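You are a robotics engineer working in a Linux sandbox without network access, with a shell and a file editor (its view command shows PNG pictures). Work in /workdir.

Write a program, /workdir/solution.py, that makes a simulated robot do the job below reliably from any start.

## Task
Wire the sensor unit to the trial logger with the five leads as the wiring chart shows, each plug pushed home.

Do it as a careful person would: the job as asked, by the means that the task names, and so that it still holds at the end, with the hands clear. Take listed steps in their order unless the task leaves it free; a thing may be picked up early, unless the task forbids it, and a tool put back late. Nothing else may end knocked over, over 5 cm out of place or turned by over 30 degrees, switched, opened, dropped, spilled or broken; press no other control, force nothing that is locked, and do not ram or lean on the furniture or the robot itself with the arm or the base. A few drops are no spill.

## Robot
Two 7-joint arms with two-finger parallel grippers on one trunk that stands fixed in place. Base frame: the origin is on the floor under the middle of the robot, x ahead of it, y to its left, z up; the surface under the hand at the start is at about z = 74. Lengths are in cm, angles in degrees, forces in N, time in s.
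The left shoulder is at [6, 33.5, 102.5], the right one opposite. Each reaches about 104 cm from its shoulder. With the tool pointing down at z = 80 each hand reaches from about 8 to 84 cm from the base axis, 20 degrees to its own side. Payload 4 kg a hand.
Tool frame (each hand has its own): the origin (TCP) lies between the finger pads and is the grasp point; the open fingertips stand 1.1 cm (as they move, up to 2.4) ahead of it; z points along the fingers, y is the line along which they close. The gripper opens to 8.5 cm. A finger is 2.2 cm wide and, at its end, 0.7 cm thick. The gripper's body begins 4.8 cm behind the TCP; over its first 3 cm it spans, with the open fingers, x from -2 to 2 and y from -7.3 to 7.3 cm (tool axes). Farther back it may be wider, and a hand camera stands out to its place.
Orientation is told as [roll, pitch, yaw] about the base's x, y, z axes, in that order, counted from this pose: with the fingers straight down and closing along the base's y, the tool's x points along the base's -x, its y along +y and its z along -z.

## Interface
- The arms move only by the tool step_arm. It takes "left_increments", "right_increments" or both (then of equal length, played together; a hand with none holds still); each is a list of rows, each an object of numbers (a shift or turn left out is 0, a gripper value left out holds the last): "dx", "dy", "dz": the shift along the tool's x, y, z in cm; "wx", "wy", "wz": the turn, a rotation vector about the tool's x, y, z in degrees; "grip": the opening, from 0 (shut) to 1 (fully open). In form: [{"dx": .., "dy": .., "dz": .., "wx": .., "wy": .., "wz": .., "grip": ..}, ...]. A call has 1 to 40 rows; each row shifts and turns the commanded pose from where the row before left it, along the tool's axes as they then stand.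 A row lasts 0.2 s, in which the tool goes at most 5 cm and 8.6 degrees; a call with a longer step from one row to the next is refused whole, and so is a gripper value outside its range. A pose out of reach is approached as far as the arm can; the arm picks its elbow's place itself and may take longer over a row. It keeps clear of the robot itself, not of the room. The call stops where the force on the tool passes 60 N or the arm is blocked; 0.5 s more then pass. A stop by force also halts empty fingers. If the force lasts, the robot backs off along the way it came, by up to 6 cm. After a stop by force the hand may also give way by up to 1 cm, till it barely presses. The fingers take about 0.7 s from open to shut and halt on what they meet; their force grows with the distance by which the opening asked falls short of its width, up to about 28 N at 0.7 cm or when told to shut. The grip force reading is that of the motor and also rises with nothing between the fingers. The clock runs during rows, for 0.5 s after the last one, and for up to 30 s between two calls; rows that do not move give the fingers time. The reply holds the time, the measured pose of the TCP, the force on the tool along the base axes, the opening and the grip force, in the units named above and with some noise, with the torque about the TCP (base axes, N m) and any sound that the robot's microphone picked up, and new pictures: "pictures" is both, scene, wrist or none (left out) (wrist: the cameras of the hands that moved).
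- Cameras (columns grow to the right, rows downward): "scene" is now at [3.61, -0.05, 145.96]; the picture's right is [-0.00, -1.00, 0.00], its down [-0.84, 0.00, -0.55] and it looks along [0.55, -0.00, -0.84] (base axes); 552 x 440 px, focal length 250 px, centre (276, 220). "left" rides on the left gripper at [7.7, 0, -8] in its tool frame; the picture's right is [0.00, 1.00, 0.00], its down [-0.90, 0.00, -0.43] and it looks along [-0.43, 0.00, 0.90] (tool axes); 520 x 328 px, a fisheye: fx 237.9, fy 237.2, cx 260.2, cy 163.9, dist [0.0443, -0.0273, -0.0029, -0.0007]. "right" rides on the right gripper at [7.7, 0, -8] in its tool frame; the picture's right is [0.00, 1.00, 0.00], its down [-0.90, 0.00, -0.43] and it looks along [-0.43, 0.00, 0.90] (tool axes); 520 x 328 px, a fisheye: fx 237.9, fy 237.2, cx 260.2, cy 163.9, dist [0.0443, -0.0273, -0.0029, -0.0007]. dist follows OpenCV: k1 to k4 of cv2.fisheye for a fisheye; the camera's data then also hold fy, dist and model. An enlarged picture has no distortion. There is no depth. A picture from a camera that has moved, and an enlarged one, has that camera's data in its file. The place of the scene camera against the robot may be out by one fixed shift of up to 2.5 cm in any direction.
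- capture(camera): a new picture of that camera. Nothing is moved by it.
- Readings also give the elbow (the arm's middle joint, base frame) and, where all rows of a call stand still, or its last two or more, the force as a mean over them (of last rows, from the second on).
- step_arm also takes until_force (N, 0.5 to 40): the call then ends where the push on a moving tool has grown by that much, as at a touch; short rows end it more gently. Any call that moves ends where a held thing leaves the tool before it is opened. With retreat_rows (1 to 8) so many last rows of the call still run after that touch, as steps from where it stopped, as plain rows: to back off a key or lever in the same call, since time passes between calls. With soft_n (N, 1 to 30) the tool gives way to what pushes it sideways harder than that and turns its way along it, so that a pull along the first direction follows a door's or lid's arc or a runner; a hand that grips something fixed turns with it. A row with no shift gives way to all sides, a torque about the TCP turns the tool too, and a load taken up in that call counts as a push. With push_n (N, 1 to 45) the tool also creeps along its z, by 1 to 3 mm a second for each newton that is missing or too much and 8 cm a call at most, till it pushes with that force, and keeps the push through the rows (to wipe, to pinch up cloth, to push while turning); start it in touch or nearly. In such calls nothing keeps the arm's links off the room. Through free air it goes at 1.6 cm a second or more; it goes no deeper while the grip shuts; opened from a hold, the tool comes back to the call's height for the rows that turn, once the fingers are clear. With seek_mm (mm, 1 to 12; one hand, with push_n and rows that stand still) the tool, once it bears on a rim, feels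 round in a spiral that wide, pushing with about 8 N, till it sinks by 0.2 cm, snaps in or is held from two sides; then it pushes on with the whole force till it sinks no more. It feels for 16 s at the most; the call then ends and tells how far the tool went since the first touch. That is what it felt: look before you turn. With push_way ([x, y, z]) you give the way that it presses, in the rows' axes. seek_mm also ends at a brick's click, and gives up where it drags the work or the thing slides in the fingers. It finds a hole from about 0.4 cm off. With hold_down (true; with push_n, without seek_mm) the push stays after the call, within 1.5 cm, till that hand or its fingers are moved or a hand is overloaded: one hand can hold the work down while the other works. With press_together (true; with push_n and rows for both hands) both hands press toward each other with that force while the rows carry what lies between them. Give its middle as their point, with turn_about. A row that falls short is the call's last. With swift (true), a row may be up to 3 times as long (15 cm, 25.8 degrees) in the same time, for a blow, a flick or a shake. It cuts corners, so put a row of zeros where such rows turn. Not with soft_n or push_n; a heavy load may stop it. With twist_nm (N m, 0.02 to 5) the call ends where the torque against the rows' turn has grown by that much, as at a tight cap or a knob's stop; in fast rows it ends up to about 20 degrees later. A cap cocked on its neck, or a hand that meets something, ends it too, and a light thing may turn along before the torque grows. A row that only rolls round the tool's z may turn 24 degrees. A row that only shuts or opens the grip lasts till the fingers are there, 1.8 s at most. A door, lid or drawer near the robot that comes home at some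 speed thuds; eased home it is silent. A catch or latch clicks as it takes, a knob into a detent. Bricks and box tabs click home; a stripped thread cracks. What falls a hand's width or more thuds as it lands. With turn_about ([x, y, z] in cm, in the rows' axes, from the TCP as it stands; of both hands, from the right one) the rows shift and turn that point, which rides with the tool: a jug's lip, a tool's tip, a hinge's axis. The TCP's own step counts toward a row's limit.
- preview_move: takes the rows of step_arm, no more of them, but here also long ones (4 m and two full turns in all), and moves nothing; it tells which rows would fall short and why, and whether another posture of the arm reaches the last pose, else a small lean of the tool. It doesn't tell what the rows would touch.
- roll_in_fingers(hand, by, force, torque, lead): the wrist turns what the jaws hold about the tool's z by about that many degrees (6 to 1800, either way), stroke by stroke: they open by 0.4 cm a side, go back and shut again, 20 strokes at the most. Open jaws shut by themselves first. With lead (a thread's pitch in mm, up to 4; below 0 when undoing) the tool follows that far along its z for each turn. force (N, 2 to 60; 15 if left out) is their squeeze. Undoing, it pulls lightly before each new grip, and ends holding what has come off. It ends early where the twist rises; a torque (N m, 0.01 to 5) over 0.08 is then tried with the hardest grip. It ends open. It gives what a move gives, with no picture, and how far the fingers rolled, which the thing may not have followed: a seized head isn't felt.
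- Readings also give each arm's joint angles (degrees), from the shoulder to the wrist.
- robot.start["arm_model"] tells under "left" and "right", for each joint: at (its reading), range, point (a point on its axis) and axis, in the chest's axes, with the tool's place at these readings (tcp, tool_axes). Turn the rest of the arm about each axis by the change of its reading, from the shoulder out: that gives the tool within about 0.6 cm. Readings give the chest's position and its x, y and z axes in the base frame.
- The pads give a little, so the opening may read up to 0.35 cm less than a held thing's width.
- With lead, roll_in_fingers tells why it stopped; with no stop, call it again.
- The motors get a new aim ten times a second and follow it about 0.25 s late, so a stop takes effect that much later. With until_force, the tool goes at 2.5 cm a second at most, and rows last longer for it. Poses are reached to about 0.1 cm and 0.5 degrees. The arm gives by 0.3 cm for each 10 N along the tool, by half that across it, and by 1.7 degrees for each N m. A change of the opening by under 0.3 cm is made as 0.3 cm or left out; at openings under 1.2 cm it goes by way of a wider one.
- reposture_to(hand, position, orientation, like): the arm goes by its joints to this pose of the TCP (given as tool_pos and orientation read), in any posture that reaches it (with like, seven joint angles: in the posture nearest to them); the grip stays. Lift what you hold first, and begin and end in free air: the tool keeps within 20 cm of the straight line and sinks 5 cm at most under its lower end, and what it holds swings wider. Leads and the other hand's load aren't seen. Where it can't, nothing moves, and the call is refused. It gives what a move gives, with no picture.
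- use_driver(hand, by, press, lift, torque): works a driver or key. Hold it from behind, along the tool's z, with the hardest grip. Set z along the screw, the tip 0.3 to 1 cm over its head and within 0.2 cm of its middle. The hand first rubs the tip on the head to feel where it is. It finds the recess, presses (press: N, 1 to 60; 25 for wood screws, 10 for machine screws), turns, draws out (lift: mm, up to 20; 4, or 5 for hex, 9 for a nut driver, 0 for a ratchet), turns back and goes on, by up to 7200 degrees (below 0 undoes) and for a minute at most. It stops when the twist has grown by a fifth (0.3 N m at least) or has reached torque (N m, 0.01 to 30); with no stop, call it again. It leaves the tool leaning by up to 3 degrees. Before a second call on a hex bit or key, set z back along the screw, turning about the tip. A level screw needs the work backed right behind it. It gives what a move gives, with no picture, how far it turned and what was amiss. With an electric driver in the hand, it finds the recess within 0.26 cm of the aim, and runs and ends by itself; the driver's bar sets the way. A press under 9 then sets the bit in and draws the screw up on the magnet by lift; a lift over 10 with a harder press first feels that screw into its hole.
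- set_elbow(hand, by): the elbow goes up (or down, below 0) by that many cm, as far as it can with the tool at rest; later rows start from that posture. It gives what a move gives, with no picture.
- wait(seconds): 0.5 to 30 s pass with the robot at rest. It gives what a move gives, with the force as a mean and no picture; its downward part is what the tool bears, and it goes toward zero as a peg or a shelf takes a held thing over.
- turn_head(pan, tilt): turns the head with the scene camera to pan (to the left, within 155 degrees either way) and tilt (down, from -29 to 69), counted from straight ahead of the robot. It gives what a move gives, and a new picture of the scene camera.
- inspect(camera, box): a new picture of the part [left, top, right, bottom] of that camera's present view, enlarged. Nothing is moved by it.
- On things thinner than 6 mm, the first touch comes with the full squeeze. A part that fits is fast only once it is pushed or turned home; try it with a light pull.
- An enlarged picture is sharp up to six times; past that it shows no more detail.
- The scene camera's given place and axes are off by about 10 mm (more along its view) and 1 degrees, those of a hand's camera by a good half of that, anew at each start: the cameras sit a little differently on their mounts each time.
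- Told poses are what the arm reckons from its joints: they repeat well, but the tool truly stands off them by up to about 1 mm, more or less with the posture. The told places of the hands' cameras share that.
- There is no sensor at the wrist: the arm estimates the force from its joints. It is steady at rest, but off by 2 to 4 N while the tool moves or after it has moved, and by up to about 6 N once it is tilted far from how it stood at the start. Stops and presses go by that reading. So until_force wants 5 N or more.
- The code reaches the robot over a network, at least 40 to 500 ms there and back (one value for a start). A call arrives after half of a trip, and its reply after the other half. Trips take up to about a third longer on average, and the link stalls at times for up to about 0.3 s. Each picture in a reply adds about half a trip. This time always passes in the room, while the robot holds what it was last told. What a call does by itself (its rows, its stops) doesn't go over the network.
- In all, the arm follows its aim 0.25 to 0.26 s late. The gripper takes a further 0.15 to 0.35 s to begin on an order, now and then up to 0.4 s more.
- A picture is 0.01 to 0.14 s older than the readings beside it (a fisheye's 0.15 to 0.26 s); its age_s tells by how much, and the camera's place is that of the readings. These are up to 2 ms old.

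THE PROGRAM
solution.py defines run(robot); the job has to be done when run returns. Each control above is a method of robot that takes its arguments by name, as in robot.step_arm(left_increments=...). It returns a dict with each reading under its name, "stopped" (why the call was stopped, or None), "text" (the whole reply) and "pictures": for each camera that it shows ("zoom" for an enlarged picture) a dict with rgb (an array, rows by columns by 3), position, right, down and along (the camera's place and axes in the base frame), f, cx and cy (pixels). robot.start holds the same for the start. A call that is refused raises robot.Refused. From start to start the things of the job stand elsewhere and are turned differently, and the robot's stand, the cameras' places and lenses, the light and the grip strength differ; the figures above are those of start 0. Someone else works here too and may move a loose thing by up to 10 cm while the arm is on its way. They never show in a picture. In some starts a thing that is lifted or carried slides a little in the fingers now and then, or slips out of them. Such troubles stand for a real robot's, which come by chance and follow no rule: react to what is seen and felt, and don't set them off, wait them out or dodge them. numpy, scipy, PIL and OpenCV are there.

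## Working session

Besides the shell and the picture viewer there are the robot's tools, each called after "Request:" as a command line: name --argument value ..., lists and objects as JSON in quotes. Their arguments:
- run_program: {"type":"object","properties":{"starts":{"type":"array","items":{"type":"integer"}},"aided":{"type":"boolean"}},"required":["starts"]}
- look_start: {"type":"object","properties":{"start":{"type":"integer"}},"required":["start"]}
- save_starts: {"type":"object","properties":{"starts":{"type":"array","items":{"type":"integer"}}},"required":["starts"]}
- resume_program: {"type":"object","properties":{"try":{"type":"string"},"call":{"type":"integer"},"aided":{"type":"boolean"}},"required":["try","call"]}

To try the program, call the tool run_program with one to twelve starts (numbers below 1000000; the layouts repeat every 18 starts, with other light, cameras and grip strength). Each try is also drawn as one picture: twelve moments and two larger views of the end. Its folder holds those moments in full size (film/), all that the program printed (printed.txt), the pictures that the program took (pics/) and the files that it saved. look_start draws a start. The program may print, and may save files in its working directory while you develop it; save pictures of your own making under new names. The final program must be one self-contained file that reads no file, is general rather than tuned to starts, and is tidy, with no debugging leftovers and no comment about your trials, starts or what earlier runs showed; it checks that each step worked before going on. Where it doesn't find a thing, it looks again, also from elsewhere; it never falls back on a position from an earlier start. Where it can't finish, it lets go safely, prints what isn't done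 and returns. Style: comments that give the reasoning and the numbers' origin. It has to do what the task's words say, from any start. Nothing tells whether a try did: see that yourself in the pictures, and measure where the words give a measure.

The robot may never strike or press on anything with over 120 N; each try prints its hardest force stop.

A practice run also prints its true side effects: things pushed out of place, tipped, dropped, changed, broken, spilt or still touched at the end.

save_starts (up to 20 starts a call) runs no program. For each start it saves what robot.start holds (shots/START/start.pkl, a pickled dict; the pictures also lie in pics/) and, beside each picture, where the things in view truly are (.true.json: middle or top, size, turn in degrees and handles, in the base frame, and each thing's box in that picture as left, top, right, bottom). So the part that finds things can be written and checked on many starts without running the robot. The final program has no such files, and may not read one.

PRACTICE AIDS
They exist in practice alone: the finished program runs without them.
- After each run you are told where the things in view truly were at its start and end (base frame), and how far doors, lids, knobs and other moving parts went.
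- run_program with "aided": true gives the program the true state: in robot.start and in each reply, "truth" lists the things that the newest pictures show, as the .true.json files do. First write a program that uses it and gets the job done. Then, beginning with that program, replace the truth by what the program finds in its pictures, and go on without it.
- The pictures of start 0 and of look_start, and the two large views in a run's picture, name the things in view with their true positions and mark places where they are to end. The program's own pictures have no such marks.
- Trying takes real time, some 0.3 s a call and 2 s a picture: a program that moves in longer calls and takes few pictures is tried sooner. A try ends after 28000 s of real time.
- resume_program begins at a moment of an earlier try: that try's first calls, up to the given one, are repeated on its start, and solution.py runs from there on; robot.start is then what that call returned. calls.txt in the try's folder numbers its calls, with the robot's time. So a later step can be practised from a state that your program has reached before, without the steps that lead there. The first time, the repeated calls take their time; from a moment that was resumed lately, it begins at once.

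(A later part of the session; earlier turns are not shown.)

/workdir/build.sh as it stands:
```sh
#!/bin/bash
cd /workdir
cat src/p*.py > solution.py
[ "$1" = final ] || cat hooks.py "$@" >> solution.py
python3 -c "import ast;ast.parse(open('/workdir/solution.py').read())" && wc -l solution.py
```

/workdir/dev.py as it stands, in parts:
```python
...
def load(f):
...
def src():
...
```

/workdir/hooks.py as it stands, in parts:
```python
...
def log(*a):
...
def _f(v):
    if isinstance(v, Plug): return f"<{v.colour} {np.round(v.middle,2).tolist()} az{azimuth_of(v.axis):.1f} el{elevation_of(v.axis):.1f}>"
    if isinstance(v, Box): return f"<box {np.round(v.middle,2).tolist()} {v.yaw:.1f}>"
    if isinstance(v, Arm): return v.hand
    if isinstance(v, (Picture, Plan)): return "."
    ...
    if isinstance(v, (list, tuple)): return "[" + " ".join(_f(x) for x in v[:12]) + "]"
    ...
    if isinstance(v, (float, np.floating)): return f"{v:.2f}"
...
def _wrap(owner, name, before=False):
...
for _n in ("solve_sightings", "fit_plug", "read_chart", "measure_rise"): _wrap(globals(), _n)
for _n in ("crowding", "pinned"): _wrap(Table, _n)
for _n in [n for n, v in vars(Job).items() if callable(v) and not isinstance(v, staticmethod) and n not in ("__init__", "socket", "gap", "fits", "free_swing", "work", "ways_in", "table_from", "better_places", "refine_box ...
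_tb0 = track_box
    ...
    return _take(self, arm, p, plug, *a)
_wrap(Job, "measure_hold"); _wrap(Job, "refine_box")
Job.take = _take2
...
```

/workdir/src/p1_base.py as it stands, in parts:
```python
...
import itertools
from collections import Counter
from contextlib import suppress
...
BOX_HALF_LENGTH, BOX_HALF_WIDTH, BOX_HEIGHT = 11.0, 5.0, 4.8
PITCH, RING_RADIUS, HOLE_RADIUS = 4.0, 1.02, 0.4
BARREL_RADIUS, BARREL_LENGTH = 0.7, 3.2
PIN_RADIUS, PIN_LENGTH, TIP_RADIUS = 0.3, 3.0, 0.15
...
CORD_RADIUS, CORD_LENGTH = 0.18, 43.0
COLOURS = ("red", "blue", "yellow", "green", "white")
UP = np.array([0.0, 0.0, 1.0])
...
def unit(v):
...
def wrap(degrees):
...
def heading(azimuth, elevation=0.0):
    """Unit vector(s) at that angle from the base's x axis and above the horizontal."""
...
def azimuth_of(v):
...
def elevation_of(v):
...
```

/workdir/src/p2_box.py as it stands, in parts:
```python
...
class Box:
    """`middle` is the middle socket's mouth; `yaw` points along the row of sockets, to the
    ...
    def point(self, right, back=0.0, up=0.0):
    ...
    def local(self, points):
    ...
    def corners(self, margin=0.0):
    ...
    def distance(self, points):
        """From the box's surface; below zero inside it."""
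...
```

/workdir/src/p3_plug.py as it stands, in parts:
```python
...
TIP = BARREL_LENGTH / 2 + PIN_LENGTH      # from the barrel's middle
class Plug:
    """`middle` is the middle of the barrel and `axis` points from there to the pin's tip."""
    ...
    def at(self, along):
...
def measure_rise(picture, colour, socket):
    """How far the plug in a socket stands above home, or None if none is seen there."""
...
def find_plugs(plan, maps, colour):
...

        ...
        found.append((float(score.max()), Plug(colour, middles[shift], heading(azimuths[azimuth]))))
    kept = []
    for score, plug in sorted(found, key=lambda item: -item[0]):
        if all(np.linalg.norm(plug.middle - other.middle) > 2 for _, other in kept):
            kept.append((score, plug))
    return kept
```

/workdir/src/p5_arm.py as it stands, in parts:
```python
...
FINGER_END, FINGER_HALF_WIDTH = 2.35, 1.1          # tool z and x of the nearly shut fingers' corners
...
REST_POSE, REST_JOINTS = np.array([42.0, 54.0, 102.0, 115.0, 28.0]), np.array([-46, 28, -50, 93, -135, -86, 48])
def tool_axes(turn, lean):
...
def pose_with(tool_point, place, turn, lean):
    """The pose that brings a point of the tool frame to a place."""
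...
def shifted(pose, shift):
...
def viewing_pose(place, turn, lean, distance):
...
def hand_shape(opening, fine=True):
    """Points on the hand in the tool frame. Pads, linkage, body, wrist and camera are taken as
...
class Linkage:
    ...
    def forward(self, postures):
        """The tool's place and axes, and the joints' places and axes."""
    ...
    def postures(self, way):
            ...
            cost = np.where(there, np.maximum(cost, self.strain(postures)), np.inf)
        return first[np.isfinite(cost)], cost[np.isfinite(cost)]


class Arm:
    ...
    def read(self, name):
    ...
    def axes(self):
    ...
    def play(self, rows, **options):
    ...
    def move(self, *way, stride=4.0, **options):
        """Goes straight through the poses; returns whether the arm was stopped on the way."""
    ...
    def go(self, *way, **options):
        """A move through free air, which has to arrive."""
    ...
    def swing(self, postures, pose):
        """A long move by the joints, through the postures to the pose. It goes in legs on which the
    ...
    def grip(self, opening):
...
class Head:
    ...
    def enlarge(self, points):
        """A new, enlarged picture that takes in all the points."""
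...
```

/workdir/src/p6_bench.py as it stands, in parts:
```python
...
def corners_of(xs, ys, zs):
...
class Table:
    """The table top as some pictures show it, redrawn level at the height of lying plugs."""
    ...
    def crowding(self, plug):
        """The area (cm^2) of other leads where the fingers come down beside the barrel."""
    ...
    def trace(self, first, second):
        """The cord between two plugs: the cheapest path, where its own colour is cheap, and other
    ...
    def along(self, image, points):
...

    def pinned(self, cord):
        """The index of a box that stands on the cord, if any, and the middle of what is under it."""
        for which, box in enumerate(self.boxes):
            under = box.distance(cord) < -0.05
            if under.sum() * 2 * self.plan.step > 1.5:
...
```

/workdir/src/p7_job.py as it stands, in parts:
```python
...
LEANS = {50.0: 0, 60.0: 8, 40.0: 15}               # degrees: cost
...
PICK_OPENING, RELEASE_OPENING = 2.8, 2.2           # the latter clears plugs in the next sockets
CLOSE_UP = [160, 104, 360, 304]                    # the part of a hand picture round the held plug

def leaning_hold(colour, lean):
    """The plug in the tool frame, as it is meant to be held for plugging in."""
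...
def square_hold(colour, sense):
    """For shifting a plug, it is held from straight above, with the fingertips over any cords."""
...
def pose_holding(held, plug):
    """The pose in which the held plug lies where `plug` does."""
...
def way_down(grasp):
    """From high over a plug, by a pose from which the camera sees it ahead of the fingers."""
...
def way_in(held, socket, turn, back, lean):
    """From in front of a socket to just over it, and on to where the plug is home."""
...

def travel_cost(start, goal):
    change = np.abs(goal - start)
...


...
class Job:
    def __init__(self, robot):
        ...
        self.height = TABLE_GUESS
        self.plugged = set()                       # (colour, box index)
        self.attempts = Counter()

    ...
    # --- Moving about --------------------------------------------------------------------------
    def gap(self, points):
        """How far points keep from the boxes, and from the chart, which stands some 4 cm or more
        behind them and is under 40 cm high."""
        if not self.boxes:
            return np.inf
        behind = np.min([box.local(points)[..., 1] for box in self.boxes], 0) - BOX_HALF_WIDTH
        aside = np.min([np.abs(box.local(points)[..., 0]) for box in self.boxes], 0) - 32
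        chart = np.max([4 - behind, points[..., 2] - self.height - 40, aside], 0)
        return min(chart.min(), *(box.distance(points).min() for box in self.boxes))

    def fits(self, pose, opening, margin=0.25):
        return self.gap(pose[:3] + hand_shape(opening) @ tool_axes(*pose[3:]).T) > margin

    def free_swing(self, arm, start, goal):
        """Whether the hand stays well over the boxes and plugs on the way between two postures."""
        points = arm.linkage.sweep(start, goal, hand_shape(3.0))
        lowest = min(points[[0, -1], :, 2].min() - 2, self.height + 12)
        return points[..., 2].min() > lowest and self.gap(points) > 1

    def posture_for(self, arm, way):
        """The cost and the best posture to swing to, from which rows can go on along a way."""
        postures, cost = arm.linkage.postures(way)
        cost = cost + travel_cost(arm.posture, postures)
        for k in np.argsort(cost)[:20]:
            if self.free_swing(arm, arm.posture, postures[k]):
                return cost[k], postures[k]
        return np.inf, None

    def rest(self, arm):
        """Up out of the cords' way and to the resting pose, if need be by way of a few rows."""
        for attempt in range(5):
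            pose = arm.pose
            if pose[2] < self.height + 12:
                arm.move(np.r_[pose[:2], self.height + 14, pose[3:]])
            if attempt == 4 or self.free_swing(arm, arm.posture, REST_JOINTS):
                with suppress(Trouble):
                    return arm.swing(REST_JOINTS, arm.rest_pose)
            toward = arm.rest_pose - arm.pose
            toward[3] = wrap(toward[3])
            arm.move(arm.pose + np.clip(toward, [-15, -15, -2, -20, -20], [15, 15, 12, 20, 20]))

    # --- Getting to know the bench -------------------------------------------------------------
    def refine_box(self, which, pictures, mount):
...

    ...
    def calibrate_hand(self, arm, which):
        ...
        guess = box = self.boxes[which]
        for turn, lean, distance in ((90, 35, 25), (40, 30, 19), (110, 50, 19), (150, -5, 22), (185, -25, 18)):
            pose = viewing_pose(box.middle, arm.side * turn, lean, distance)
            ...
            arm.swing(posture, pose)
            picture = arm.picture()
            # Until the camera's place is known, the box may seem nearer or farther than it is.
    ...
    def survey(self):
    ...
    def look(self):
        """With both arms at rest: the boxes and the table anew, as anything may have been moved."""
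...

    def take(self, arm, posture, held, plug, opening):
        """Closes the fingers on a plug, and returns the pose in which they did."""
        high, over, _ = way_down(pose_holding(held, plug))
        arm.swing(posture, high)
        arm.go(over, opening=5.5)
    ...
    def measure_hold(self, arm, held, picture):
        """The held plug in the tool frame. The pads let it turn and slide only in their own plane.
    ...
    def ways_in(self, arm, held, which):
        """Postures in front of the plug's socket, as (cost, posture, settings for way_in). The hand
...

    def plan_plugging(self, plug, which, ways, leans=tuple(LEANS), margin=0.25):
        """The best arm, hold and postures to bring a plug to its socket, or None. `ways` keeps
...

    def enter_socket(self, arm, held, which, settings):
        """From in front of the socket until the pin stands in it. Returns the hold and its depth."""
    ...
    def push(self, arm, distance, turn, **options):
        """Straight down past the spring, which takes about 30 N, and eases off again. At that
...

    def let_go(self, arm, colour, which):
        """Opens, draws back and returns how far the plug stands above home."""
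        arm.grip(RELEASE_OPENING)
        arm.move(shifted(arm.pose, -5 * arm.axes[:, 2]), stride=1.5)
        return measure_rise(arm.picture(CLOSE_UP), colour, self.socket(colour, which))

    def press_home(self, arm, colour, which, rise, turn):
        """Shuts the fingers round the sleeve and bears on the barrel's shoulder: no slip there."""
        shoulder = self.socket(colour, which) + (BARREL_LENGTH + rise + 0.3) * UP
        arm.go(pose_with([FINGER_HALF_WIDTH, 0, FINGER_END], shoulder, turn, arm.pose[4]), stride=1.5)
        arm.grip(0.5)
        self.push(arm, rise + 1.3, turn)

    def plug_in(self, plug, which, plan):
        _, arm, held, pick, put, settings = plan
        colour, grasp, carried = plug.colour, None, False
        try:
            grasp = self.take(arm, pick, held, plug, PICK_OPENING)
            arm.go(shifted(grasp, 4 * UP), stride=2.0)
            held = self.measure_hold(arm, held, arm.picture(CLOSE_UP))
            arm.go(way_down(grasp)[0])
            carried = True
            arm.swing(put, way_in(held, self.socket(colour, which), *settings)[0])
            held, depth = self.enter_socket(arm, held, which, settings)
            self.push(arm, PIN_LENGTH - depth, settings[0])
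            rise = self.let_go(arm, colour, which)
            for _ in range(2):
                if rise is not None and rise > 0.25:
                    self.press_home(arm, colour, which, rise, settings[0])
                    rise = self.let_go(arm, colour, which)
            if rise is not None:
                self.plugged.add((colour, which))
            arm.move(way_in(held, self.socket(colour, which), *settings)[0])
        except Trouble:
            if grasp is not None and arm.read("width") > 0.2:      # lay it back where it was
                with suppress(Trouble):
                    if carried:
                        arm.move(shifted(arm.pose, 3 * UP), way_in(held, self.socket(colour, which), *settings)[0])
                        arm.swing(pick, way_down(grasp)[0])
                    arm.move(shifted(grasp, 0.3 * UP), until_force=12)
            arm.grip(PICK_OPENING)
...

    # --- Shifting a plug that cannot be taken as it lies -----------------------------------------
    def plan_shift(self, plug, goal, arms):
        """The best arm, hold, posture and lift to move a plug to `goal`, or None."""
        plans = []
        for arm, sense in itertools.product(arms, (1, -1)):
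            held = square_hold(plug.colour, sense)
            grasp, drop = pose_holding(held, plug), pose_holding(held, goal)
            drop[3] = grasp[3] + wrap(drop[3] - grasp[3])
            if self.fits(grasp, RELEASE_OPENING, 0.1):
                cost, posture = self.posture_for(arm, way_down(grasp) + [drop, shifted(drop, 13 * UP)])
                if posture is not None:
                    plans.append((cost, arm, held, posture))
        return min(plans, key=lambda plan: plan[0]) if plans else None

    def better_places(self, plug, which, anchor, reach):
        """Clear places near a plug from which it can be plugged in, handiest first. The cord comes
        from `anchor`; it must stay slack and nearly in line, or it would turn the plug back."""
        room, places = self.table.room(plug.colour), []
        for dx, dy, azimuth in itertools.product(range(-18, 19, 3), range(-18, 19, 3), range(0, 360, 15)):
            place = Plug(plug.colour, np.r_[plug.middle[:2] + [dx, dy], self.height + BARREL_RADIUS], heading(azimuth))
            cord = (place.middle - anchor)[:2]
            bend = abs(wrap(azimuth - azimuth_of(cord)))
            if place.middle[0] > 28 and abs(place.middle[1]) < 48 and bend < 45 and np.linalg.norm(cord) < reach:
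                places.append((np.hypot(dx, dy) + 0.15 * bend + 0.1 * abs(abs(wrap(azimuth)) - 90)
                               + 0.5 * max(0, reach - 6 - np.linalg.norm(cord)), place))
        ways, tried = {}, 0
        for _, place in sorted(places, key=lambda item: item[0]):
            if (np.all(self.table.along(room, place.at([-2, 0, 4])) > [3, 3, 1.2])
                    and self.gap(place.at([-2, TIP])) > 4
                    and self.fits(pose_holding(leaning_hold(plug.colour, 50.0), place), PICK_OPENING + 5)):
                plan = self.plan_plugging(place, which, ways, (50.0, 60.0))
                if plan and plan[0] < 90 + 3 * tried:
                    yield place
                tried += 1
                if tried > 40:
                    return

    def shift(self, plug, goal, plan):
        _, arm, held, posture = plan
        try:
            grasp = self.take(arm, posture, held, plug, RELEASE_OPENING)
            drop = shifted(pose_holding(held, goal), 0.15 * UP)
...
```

```bash
cd /workdir && cp -r src src_old1 && python3 - <<'E'
p='src/p5_arm.py'; s=open(p).read()
s=s.replace('''        return first[np.isfinite(cost)], cost[np.isfinite(cost)]
''','''        kept = []
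        for k in np.argsort(cost)[:np.isfinite(cost).sum()]:
            if all(np.abs(first[k] - first[other]).max() > 15 for other in kept):
                kept.append(k)
        return first[kept], cost[kept]
''')
open(p,'w').write(s)

p='src/p7_job.py'; s=open(p).read()
def swap(a,b,new):
    global s
    i=s.index(a); j=s.index(b,i) if b else len(s)
    s=s[:i]+new+s[j:]

swap("    def gap(self, points):","    # --- Getting to know the bench",'''    def gap(self, points):
        """How far each point keeps from the boxes, their plugs and the chart. The chart stands
        4 cm or more behind the boxes, leans back by over 30 degrees and is under 32 cm high."""
        height = points[..., 2] - self.height
        if not self.boxes:
            return np.maximum(60 - points[..., 0], height - 32)
        right, back, up = np.moveaxis([box.local(points) for box in self.boxes], -1, 0)
        chart = np.max([BOX_HALF_WIDTH + 4 + height / 2 - back.min(0), height - 32, np.abs(right).min(0) - 32], 0)
        rows = np.max([np.abs(right) - 2 * PITCH - 1, np.abs(back) - 1, up - 7], 0)
        return np.min([chart, *rows[list({which for _, which in self.plugged})],
                       *(box.distance(points) for box in self.boxes)], 0)

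    def fits(self, pose, opening, margin=0.25):
        return self.gap(pose[:3] + hand_shape(opening) @ tool_axes(*pose[3:]).T).min() > margin

    def route(self, arm, start, goal, tether=None):
        """The cost of the best way between two postures, and the postures that lead along it. It
        goes straight or by one of many random detours, well over the boxes and plugs, clear of
        the trunk and the other arm, and within a cord's length of `tether`."""
        middles = (start + goal) / 2 + np.random.default_rng(0).normal(size=(140, 7)) * np.linspace(0, 50, 140)[:, None]
        middles = middles[np.r_[True, np.isfinite(arm.linkage.strain(middles[1:]))]]
        paths = np.concatenate([np.linspace(start, middles, 7, axis=1), np.linspace(middles, goal, 7, axis=1)[:, 1:]], 1)
        tcp, tool, _, _ = arm.linkage.forward(paths.reshape(-1, 7))
        points = (tcp[:, None] + hand_shape(3.0, False) @ tool.transpose(0, 2, 1)).reshape(len(paths), 13, -1, 3)
        tcp = tcp.reshape(len(paths), 13, 3)
        measures = [(points[..., 2].min(2), self.height + 12, 2), (self.gap(points).min(2), 3, 1),
                    (np.hypot(points[..., 0], points[..., 1]).min(2), 25, 2), (arm.side * tcp[..., 1], -25, 3)]
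        if tether is not None:
            measures.append((-np.linalg.norm(tcp - tether, axis=2), 3 - CORD_LENGTH, 1))
        # Where an end of the way itself falls short of a bound, the way may do so by a little more.
        good = np.all([values.min(1) > min(bound, values[0, [0, -1]].min() - leeway)
                       for values, bound, leeway in measures], 0)
        cost = (travel_cost(start, middles) + travel_cost(middles, goal) + 3 * (np.arange(len(paths)) > 0)
                + 0.15 * np.linalg.norm(np.diff(tcp, axis=1), axis=2).sum(1))
        best = np.where(good, cost, np.inf).argmin()
        return (cost[best], [middles[best], goal] if best else [goal]) if good.any() else (np.inf, None)

    def route_to(self, arm, way):
        """The cost and the route to the best posture from which rows can go on along a way."""
        postures, cost = arm.linkage.postures(way)
        best = np.inf, None
        for k in np.argsort(cost + travel_cost(arm.posture, postures))[:4]:
            travel, route = self.route(arm, arm.posture, postures[k])
            if cost[k] + travel < best[0]:
                best = cost[k] + travel, route
        return best

    def rest(self, arm):
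        """Up out of the cords' way and to the resting pose, if need be by way of a few rows."""
        for _ in range(5):
            if arm.pose[2] < self.height + 12:
                arm.move(np.r_[arm.pose[:2], self.height + 14, arm.pose[3:]])
            _, route = self.route(arm, arm.posture, REST_JOINTS)
            if route:
                with suppress(Trouble):
                    return arm.swing(route, arm.rest_pose)
            toward = arm.rest_pose - arm.pose
            toward[3] = wrap(toward[3])
            arm.move(arm.pose + np.clip(toward, [-15, -15, -2, -20, -20], [15, 15, 12, 20, 20]))

''')

swap("        for turn, lean, distance in ((90, 35, 25)","            picture = arm.picture()",'''        for turn, lean, distance in VIEWS:
            if len(sightings) >= 19:               # four views are enough
                break
            pose = viewing_pose(box.middle, arm.side * turn, lean, distance)
            _, route = self.route_to(arm, [pose, pose])
            if not route or not self.fits(pose, 4.0, 1.5):
                continue
            arm.swing(route, pose)
''')
s=s.replace('''CLOSE_UP = [160''','''# Turn (to the arm's own side), lean and distance of the views from which a box is measured.
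VIEWS = (90, 35, 25), (40, 30, 19), (110, 50, 19), (150, -5, 22), (185, -25, 18), (70, 15, 26), (120, 10, 19), (20, 10, 24)
CLOSE_UP = [160''')

s=s.replace('''    def take(self, arm, posture, held, plug, opening):''','''    def take(self, arm, route, held, plug, opening):''')
s=s.replace('''        arm.swing(posture, high)''','''        arm.swing(route, high)''')

swap("    def plan_plugging(self","    def enter_socket(",'''    def plan_plugging(self, plug, which, tether, ways, leans=tuple(LEANS)):
        """The best way to bring a plug to its socket as (cost, arm, hold, route to the plug, route to
        the socket, settings for way_in), or None. `ways` keeps the ways in between calls."""
        pairs = []
        for arm, lean in itertools.product(self.arms, leans):
            held = leaning_hold(plug.colour, lean)
            grasp = pose_holding(held, plug)
            if self.fits(grasp, PICK_OPENING):
                for pick, pick_cost in zip(*arm.linkage.postures(way_down(grasp))):
                    if (arm, lean) not in ways:
                        ways[arm, lean] = self.ways_in(arm, held, which)
                    for put_cost, put, settings in ways[arm, lean]:
                        strain = LEANS[lean] + pick_cost + put_cost
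                        pairs.append((strain + travel_cost(arm.posture, pick) + 2 * travel_cost(pick, put),
                                      strain, arm, held, pick, put, settings))
        plans = []
        for _, strain, arm, held, pick, put, settings in sorted(pairs, key=first)[:12]:
            (fetch_cost, fetch), (carry_cost, carry) = self.route(arm, arm.posture, pick), self.route(arm, pick, put, tether)
            if fetch and carry:
                plans.append((strain + fetch_cost + 2 * carry_cost, arm, held, fetch, carry, settings))
                if len(plans) == 3:
                    break
        return min(plans, key=first, default=None)

''')

swap("    def let_go(self","    # --- Shifting a plug",'''    def let_go(self, arm, colour, which):
        """Opens, draws back and returns how far the plug stands above home."""
        arm.grip(RELEASE_OPENING)
        arm.move(shifted(arm.pose, -5 * arm.axes[:, 2]), stride=1.5)
        return measure_rise(arm.picture(CLOSE_UP), colour, self.socket(colour, which))

    def see_home(self, arm, colour, which, rise, turn):
        """Notes whether a plug is home. If it stands proud, the fingers first shut round the sleeve
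        and bear on the barrel's shoulder, where they cannot slip."""
        for _ in range(2):
            if rise is not None and rise > HOME:
                shoulder = self.socket(colour, which) + (BARREL_LENGTH + rise + 0.3) * UP
                arm.go(pose_with([FINGER_HALF_WIDTH, 0, FINGER_END], shoulder, turn, arm.pose[4]), stride=1.5)
                arm.grip(0.5)
                self.push(arm, rise + 1.3, turn)
                rise = self.let_go(arm, colour, which)
        self.plugged[colour, which] = rise is not None and rise <= HOME

    def plug_in(self, plug, which, plan):
        _, arm, held, fetch, carry, settings = plan
        colour, grasp, carried = plug.colour, None, False
        try:
            grasp = self.take(arm, fetch, held, plug, PICK_OPENING)
            arm.go(shifted(grasp, 4 * UP), stride=2.0)
            held = self.measure_hold(arm, held, arm.picture(CLOSE_UP))
            arm.go(way_down(grasp)[0])
            carried = True
            arm.swing(carry, way_in(held, self.socket(colour, which), *settings)[0])
            held, depth = self.enter_socket(arm, held, which, settings)
        except Trouble:
            if grasp is not None and arm.read("width") > 0.2:      # lay it back where it was
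                with suppress(Trouble):
                    if carried:
                        arm.move(shifted(arm.pose, 3 * UP), way_in(held, self.socket(colour, which), *settings)[0])
                        arm.swing(carry[:-1] + fetch[-1:], way_down(grasp)[0])
                    arm.move(shifted(grasp, 0.3 * UP), until_force=12)
            arm.grip(PICK_OPENING)
            raise
        else:
            self.plugged[colour, which] = False
            self.push(arm, PIN_LENGTH - depth, settings[0])
            self.see_home(arm, colour, which, self.let_go(arm, colour, which), settings[0])
            arm.move(way_in(held, self.socket(colour, which), *settings)[0])
        finally:
            self.rest(arm)

''')
s=s.replace("CLOSE_UP = [160","HOME = 0.25                                        # a plug that is home measures within 0.15 cm of it\nCLOSE_UP = [160")
s=s.replace("        self.plugged = set()                       # (colour, box index)","        self.plugged = {}                          # (colour, box index): whether it was seen home")
s=s.replace('''def travel_cost(''','''def first(entry):
    return entry[0]


def travel_cost(''')

swap("    def plan_shift(self",None,'''    def plan_shift(self, plug, goal, arms):
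        """The best way to move a plug to `goal` as (cost, arm, hold, route), or None."""
        plans = []
        for arm, sense in itertools.product(arms, (1, -1)):
            held = square_hold(plug.colour, sense)
            grasp, drop = pose_holding(held, plug), pose_holding(held, goal)
            drop[3] = grasp[3] + wrap(drop[3] - grasp[3])
            if self.fits(grasp, RELEASE_OPENING, 0.1):
                cost, route = self.route_to(arm, way_down(grasp) + [drop, shifted(drop, 13 * UP)])
                if route:
                    plans.append((cost, arm, held, route))
        return min(plans, key=first, default=None)

    def shift(self, plug, goal, plan, lift):
        _, arm, held, route = plan
        try:
            grasp = self.take(arm, route, held, plug, RELEASE_OPENING)
            drop = pose_holding(held, goal)
            arm.move(shifted(grasp, lift * UP), shifted(drop, max(lift, 1.5) * UP), stride=1.5, until_force=18)
            arm.move(shifted(drop, 0.1 * UP), stride=1.0, until_force=6)
        finally:
            arm.grip(3.5)
            self.rest(arm)

    def hindrance(self, plug, socket):
        """A cost for how a lead's other plug will lie once the first is in that socket. The cord
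        turns it away from the socket and, as it sags, drags it to within about 33 cm."""
        away = (plug.middle - socket) * [1, 1, 0]
        drag = max(0, np.linalg.norm(away) - 33)
        left = Plug(plug.colour, plug.middle - drag * unit(away), unit(away) + (0.3 if drag else 1) * plug.axis)
        for cost, held in ((0, leaning_hold(plug.colour, 50.0)), (20, square_hold(plug.colour, 1))):
            if self.fits(pose_holding(held, left), PICK_OPENING + 2):
                return cost + drag / 2
        return 150

    def clear_places(self, colour, middles, anchor, reach):
        """Places for a plug, as (cost, plug), that leave room for the fingers. The cord comes from
        `anchor`; it must stay slack and nearly in line, or it would turn the plug back."""
        room, places = self.table.room(colour), []
        for middle, bend in itertools.product(middles, (-24, -12, 0, 12, 24)):
            place = Plug(colour, np.r_[middle[:2], self.height + BARREL_RADIUS], heading(azimuth_of(middle - anchor) + bend))
            if middle[0] > 29 and abs(middle[1]) < 50 and np.linalg.norm((middle - anchor)[:2]) < reach:
                short = np.maximum(0, [3.5, 3.5, 1.5] - self.table.along(room, place.at([-2, 0, 3.5])))
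                if short[:2].max() < 1.3 and self.gap(place.at([-2, TIP])).min() > 4:
                    places.append((0.3 * abs(bend) + 6 * short.sum(), place))
        return places

    def try_shifting(self, end):
        """Moves a plug to a near place from which it can well be plugged in."""
        plug, socket = end.plug, self.socket(end.plug.colour, 1 - end.which)
        anchor, reach = (end.other.middle, CORD_LENGTH + 4) if end.other else (socket, 34)
        places = []
        for cost, place in self.clear_places(plug.colour, plug.middle + corners_of(*[range(-24, 25, 2)] * 2, [0]), anchor, reach):
            cord = (place.middle - anchor)[:2]
            places.append((cost + max(np.linalg.norm(place.middle - plug.middle), 3) + 0.1 * abs(abs(azimuth_of(place.axis)) - 90)
                           + 0.5 * max(0, reach - 6 - np.linalg.norm(cord)), place))
        ways, tried = {}, []
        for _, place in sorted(places, key=first):
            if (len(tried) < 16 and all(np.linalg.norm(place.at(3) - other.at(3)) > 3 for other in tried)
                    and self.fits(pose_holding(leaning_hold(plug.colour, 50.0), place), PICK_OPENING + 4)
                    and (not end.other or len(tried) > 3 or self.hindrance(place, socket) < 150)):
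                tried.append(place)
                plan = self.plan_plugging(place, end.which, self.tether(end), ways, (50.0, 60.0))
                shift = plan and plan[0] < HANDY - 40 + 5 * len(tried) and self.plan_shift(plug, place, self.arms)
                if shift:
                    self.attempts["shift", plug.colour] += 1
                    self.shift(plug, place, shift, 2.5)
                    return True
        return False

    def tip_box(self, arm, touch, route, back):
        """Presses a fingertip on a box's rear edge and draws it back by 1.5 cm, which raises the
        front feet by about 2 cm. 20 N are enough to keep both finger and box from sliding."""
        arm.grip(0)
        arm.swing(route, shifted(touch, 9 * UP))
        arm.go(shifted(touch, 0.6 * UP))
        row = dict(zip(("dx", "dy", "dz"), (0.25 * back @ arm.axes).tolist()))
        arm.play([{}] * 6 + [row] * 6, push_n=20, hold_down=True, push_way=(-UP @ arm.axes).tolist())

    def try_freeing(self, end):
        """A cord under a box is caught behind its feet. One hand tips the box back while the other
        swings the rearmost plug forward, until the cord runs straight past the box's corner."""
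        pinned = end.other and self.table.pinned(self.table.trace(end.plug, end.other))
        if not pinned:
            return False
        box, plug, other = self.boxes[pinned[0]], end.plug, end.other
        if box.local(plug.middle)[1] < box.local(other.middle)[1] and not self.attempts["free", plug.colour]:
            return False
        outward = np.sign(box.local(plug.middle)[0] - box.local(other.middle)[0])
        holder, puller = self.arms if outward > 0 else self.arms[::-1]
        past = [unit((box.point(outward * BOX_HALF_LENGTH, -BOX_HALF_WIDTH - ahead) - other.middle) * [1, 1, 0])
                for ahead in np.arange(2, 10, 0.5)]
        middles = [other.middle + (CORD_LENGTH + spare) * way for way in past for spare in (3, 5, 7, 9)]
        places = [(cost + np.linalg.norm(place.middle - plug.middle) / 2, place)
                  for cost, place in self.clear_places(plug.colour, middles, other.middle, np.inf)]
        goal = min(places, key=first)[1] if places else Plug(plug.colour, middles[17] + UP, past[4])
        plan = self.plan_shift(plug, goal, [puller])
        edge = box.point(-4 * outward, BOX_HALF_WIDTH - 0.8)
        touches = [pose_with([FINGER_HALF_WIDTH, 0, FINGER_END + 0.05], edge, box.yaw - 90 - outward * skew, lean)
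                   for skew, lean in itertools.product((0, 30), (-20, -35))]
        _, route, touch = min(((*self.route_to(holder, [shifted(touch, 9 * UP), touch]), touch) for touch in touches), key=first)
        if not (plan and route):
            return False
        self.attempts["free", plug.colour] += 1
        try:
            self.tip_box(holder, touch, route, heading(box.yaw + 90))
            self.shift(plug, goal, plan, 0.3)
        finally:
            if holder.pose[2] < touch[2] + 2:
                holder.move(shifted(touch, 0.2 * UP), stride=0.3)
                holder.move(shifted(touch, 9 * UP))
            self.rest(holder)
        box.middle[2] = self.height + BOX_HEIGHT
        return True

    # --- The order of work ---------------------------------------------------------------------
    def loose_ends(self):
        """A begun lead is finished first; then those on top go first, so that none is dragged along."""
        ends = []
        leftward = unit(self.boxes[0].middle - self.boxes[1].middle)
        for colour in COLOURS:
            free = [which for which in (0, 1) if (colour, which) not in self.plugged]
            plugs = sorted(self.table.plugs(colour)[:len(free)], key=lambda plug: -plug.middle @ leftward) if free else []
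            if len(plugs) == 2:
                covered = sum(min(length, 0.3) for length in self.table.covered(colour, self.table.trace(*plugs)).values())
                ends += [End(100 + 200 * covered, plugs[which], which, plugs[1 - which]) for which in free]
            elif plugs:
                which = min(free, key=lambda k: np.linalg.norm(self.socket(colour, k) - plugs[0].middle))
                ends.append(End(0 if len(free) == 1 else 300, plugs[0], which, None))
        return ends

    def tether(self, end):
        """Where the cord of a plug that is carried comes from."""
        return end.other.middle if end.other else self.socket(end.plug.colour, 1 - end.which) + 5 * UP

    def try_plugging(self, end, limit=HANDY):
        plan = self.table.crowding(end.plug) < 0.08 and self.plan_plugging(end.plug, end.which, self.tether(end), {})
        if not plan or plan[0] > limit:
            return False
        self.attempts["plug", end.plug.colour, end.which] += 1
        self.plug_in(end.plug, end.which, plan)
        return True

    def try_plugging_anyhow(self, end):
        return self.try_plugging(end, np.inf)

    def step(self):
        """Does the best thing that can be done next; returns False if there is none."""
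        options = []
        for end in self.loose_ends():
            colour = end.plug.colour
            cost = end.cost + 25 * self.attempts["plug", colour, end.which]
            if end.other:
                cost += self.hindrance(end.other, self.socket(colour, end.which))
            options += [(90 * self.attempts["free", colour] - 100, self.try_freeing, end),
                        (cost, self.try_plugging, end), (cost + 60, self.try_plugging_anyhow, end),
                        (end.cost + 35 + 30 * self.attempts["shift", colour], self.try_shifting, end)]
        return any(attempt(end) for _, attempt, end in sorted(options, key=first))

    def work(self):
        for arm in self.arms:
            arm.move(np.r_[arm.rest_pose[0] - 6, arm.side * 45, arm.pose[2:]])
            self.rest(arm)
        self.head = Head(self.robot)
        self.survey()
        for _ in range(26):
            if len(self.plugged) == 10:
                break
            try:
                if not self.step():
                    print("nothing to do")
                    break
            except Trouble as trouble:
                print(trouble)
            self.look()
        for which, box in enumerate(self.boxes):
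            picture = self.head.enlarge(box.corners(2))
            print([measure_rise(picture, colour, self.socket(colour, which)) for colour in COLOURS])


def run(robot):
    Job(robot).work()
''')
s=s.replace('''def first(entry):''','''HANDY = 160              # plans that cost more strain the joints, so the plug is rather laid anew
# A loose plug, how late it is due, its box's index and the lead's other loose plug, if any.
End = namedtuple("End", "cost plug which other")


def first(entry):''')
open(p,'w').write(s)
p='src/p1_base.py'; s=open(p).read()
s=s.replace("from collections import Counter","from collections import Counter, namedtuple")
open(p,'w').write(s)

p='hooks.py'; s=open(p).read()
s=s.replace('''("__init__", "socket", "gap", "fits", "free_swing", "work", "ways_in", "table_from", "better_places", "refine_box", "measure_hold", "sight_plug")''','''("__init__", "socket", "gap", "fits", "route", "route_to", "tether", "hindrance", "clear_places", "work", "ways_in", "table_from", "refine_box", "measure_hold", "sight_plug", "loose_ends", "try_plugging_anyhow", "try_freeing")''')
s=s.replace('''_wrap(Job, "measure_hold")''','''_le = Job.loose_ends
def _le2(self):
    r = _le(self)
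    for e in r: log("     end", _f(e[:3]), "hind", _f(float(self.hindrance(e.other, self.socket(e.plug.colour, e.which)))) if e.other else "")
    return r
Job.loose_ends = _le2
_tip = Job.tip_box
def _tip2(self, *a):
    _tip(self, *a)
    self.head.enlarge([b.corners(3) for b in self.boxes])
Job.tip_box = _tip2
_wrap(Job, "measure_hold")''')
s=s.replace('''for _n in ("crowding", "pinned"): _wrap(Table, _n)''','''_wrap(Table, "crowding")
_pin = Table.pinned
def _pin2(self, cord):
    r = _pin(self, cord)
    if r: log("  = pinned", _f(r))
    return r
Table.pinned = _pin2''')
open(p,'w').write(s)
E
cat summ.py; ./build.sh; cat > t_r.py <<'E'
from dev import *
exec(src())
import pickle,time
st=pickle.load(open('shots/0/start.pkl','rb'))
class R: start=st
job=Job(R)
for arm in job.arms:
    t=time.time(); print(job.route(arm,arm.posture,REST_JOINTS),time.time()-t)
job.boxes=[Box([71.6,17.1,78.8],-91.8),Box([70.85,-7.9,78.8],-103.8)]
job.chart=dict(red=(0,1),blue=(1,0),yellow=(2,3),green=(3,4),white=(4,2))
for arm in job.arms:
    arm.reply=dict(st); arm.reply[arm.hand+'_joint angles']=[-44,28,-50,93,-136,-87,50]
job.plugged['green',0]=True
ways={}
for x,y,az in ((58.66,-9.92,-75),(49.2,-10.6,-105),(52.2,-1.6,-135),(52.2,-1.6,-105),(45,-5,-150),(40,5,-170),(50,-25,-90),(45,-10,-120)):
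    t=time.time()
    p=job.plan_plugging(Plug('green',[x,y,74.7],heading(az)),1,job.socket('green',0)+5*UP,ways)
    print(x,y,az,p and (round(p[0]),p[1].hand,round(elevation_of(p[2].axis)),[q.round().astype(int).tolist() for q in p[3]],[q.round().astype(int).tolist() for q in p[4]]),round(time.time()-t,1))
E
python3 t_r.py
```

```text
import sys,re,glob
for run in sys.argv[1:]:
  for d in sorted(glob.glob(f'/workdir/runs/{run}*')):
    try: L=open(d+'/log.txt').read().split('\n')
    except OSError: continue
    out=[]; t=0
    for i,l in enumerate(L):
        m=re.search(r' t([\d.]+) ',l)
        if m: t=float(m.group(1))
        if l.startswith('>> plug_in'):
            m=re.match(r'>> plug_in \[<(\w+) .*?> (\d) \[([\d.]+) (\w+) <.*?el([\d.]+)',l); out.append(f'{m[1]}{m[2]}{m[4][0].upper()}{float(m[5]):.0f}c{float(m[3]):.0f}@{i}')
        elif l.startswith('>> shift'): out.append('SHIFT-'+l.split('<')[1].split()[0]+f'@{i}')
        elif l.startswith(('>> free_lead','>> press_home','>> rescue','>> search')): out.append(l.split()[1].upper()+f'@{i}')
        elif l.startswith('  = measure_rise'): out.append('r'+l.split()[-1])
        elif l.startswith('!!') and not (L[i-1].startswith('!!')): out.append(f'[{l[3:70]}@{i}]')
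        elif 'seek' in l or 'felt' in l: out.append(f'seek@{i}')
        elif 'REFUSED' in l: out.append(f'REF@{i}')
        elif 'heard' in l and 'snap' not in l: out.append(l[l.index('heard'):][:20]+f'@{i}')
        elif l.startswith('Traceback'): out.append('CRASH '+L[-3][:100] +L[-4][:100])
    print(d.split('/')[-1],f't={t:.0f}',' '.join(out),'\n')
1603 solution.py
(np.float64(53.70988836016615), [array([-29.75683117,   7.16685095, -53.10120011,  96.60555079,
       -61.89147831,  -5.74977582, 116.75963798]), array([ -46,   28,  -50,   93, -135,  -86,   48])]) 0.009684324264526367
(np.float64(53.87199452631321), [array([-46.91204763,   9.31376605, -48.50429623,  89.9371884 ,
       -71.39246886, -20.24906626, 115.55423083]), array([ -46,   28,  -50,   93, -135,  -86,   48])]) 0.007443904876708984
58.66 -9.92 -75 (96, 'left', 50, [[12, 44, -14, 95, -75, 30, 119]], [[29, 56, -45, 54, 52, 69, 126]]) 1.9
49.2 -10.6 -105 (89, 'left', 50, [[-1, 54, -40, 86, -28, 43, 102]], [[5, 57, -46, 63, 5, 58, 117], [29, 56, -45, 54, 52, 69, 126]]) 0.5
52.2 -1.6 -135 (108, 'left', 40, [[-3, 71, -66, 54, -160, -85, -85]], [[2, 64, -61, 54, -143, -71, -75], [26, 53, -48, 69, -112, -61, -70]]) 0.3
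52.2 -1.6 -105 (89, 'left', 50, [[-7, 52, -32, 85, -32, 53, 112]], [[1, 56, -42, 63, 3, 63, 122], [29, 56, -45, 54, 52, 69, 126]]) 0.5
45 -5 -150 (109, 'left', 50, [[-40, 36, -35, 115, -81, 17, 125], [13, 66, -28, 50, -17, 94, 122]], [[11, 62, -40, 45, 11, 84, 126], [29, 56, -45, 54, 52, 69, 126]]) 0.6
40 5 -170 (96, 'left', 50, [[0, 73, -64, 58, -162, -103, -62]], [[8, 57, -52, 61, -146, -92, -53], [29, 56, -44, 54, -128, -69, -54]]) 0.6
50 -25 -90 (69, 'right', 50, [[30, 50, -12, 82, -136, -90, 31]], [[16, 44, -29, 86, -129, -77, -19], [0, 40, -46, 87, -128, -59, -75]]) 0.7
45 -10 -120 (91, 'left', 50, [[5, 54, -31, 80, -30, 58, 112]], [[8, 57, -41, 60, 4, 66, 122], [29, 56, -45, 54, 52, 69, 126]]) 0.5
```

```bash
cd /workdir && python3 - <<'E'
p='src/p7_job.py'; s=open(p).read()
s=s.replace('''        pinned = end.other and self.table.pinned(self.table.trace(end.plug, end.other))
        if not pinned:
            return False
        box, plug, other = self.boxes[pinned[0]], end.plug, end.other
        if box.local(plug.middle)[1] < box.local(other.middle)[1] and not self.attempts["free", plug.colour]:
            return False
''','''        box, plug, other = end.under, end.plug, end.other
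''')
s=s.replace('''                covered = sum(min(length, 0.3) for length in self.table.covered(colour, self.table.trace(*plugs)).values())
                ends += [End(100 + 200 * covered, plugs[which], which, plugs[1 - which]) for which in free]''','''                cord = self.table.trace(*plugs)
                covered = sum(min(length, 0.3) for length in self.table.covered(colour, cord).values())
                ends += [End(100 + 200 * covered, plugs[k], k, plugs[1 - k], self.table.pinned(cord)) for k in free]''')
s=s.replace("plugs[0], which, None))","plugs[0], which, None, None))")
s=s.replace('''            cost = end.cost + 25 * self.attempts["plug", colour, end.which]
''','''            if end.under and self.attempts["free", colour] < 4:
                depth = end.under.local(end.plug.middle)[1]
                options.append((100 * self.attempts["free", colour] - 200 - depth, self.try_freeing, end))
                continue
            cost = end.cost + 25 * self.attempts["plug", colour, end.which]
''')
s=s.replace('''            options += [(90 * self.attempts["free", colour] - 100, self.try_freeing, end),
                        (cost, self.try_plugging''','''            options += [(cost, self.try_plugging''')
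s=s.replace('''# A loose plug, how late it is due, its box's index and the lead's other loose plug, if any.
End = namedtuple("End", "cost plug which other")''','''# How late a loose plug is due, the plug, its box's index, and, if there are such, the lead's other
# loose plug and the box that stands on the cord.
End = namedtuple("End", "cost plug which other under")''')
open(p,'w').write(s)
p='src/p6_bench.py'; s=open(p).read()
i=s.index("    def pinned(")
s=s[:i]+'''    def pinned(self, cord):
        """The box that stands on the cord, if any."""
        return next((box for box in self.boxes if (box.distance(cord) < -0.05).sum() * 2 * self.plan.step > 1.5), None)
'''
open(p,'w').write(s)
p='hooks.py'; s=open(p).read()
s=s.replace(', "try_plugging_anyhow", "try_freeing")',', "try_plugging_anyhow")')
s=s.replace('''_f(e[:3]), "hind"''','''_f(e[:3]), "UNDER" if e.under else "", "hind"''')
s=s.replace('''    if isinstance(v, Arm)''','''    if isinstance(v, End): return _f(v[1:3])
    if isinstance(v, list) and v and all(isinstance(x, np.ndarray) and x.size == 7 for x in v): return _f(v[-1]) + "v" * (len(v) - 1)
    if isinstance(v, Arm)''')
s=s.replace('''    if r: log("  = pinned", _f(r))\n''','')
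open(p,'w').write(s)
s=open('summ.py').read()
s=s.replace("'>> free_lead','>> press_home'","'>> tip_box','>> press_home','>> revisit','>> unplug','>> try_drag'")
open('summ.py','w').write(s)
E
./build.sh
```

```text
1600 solution.py
```

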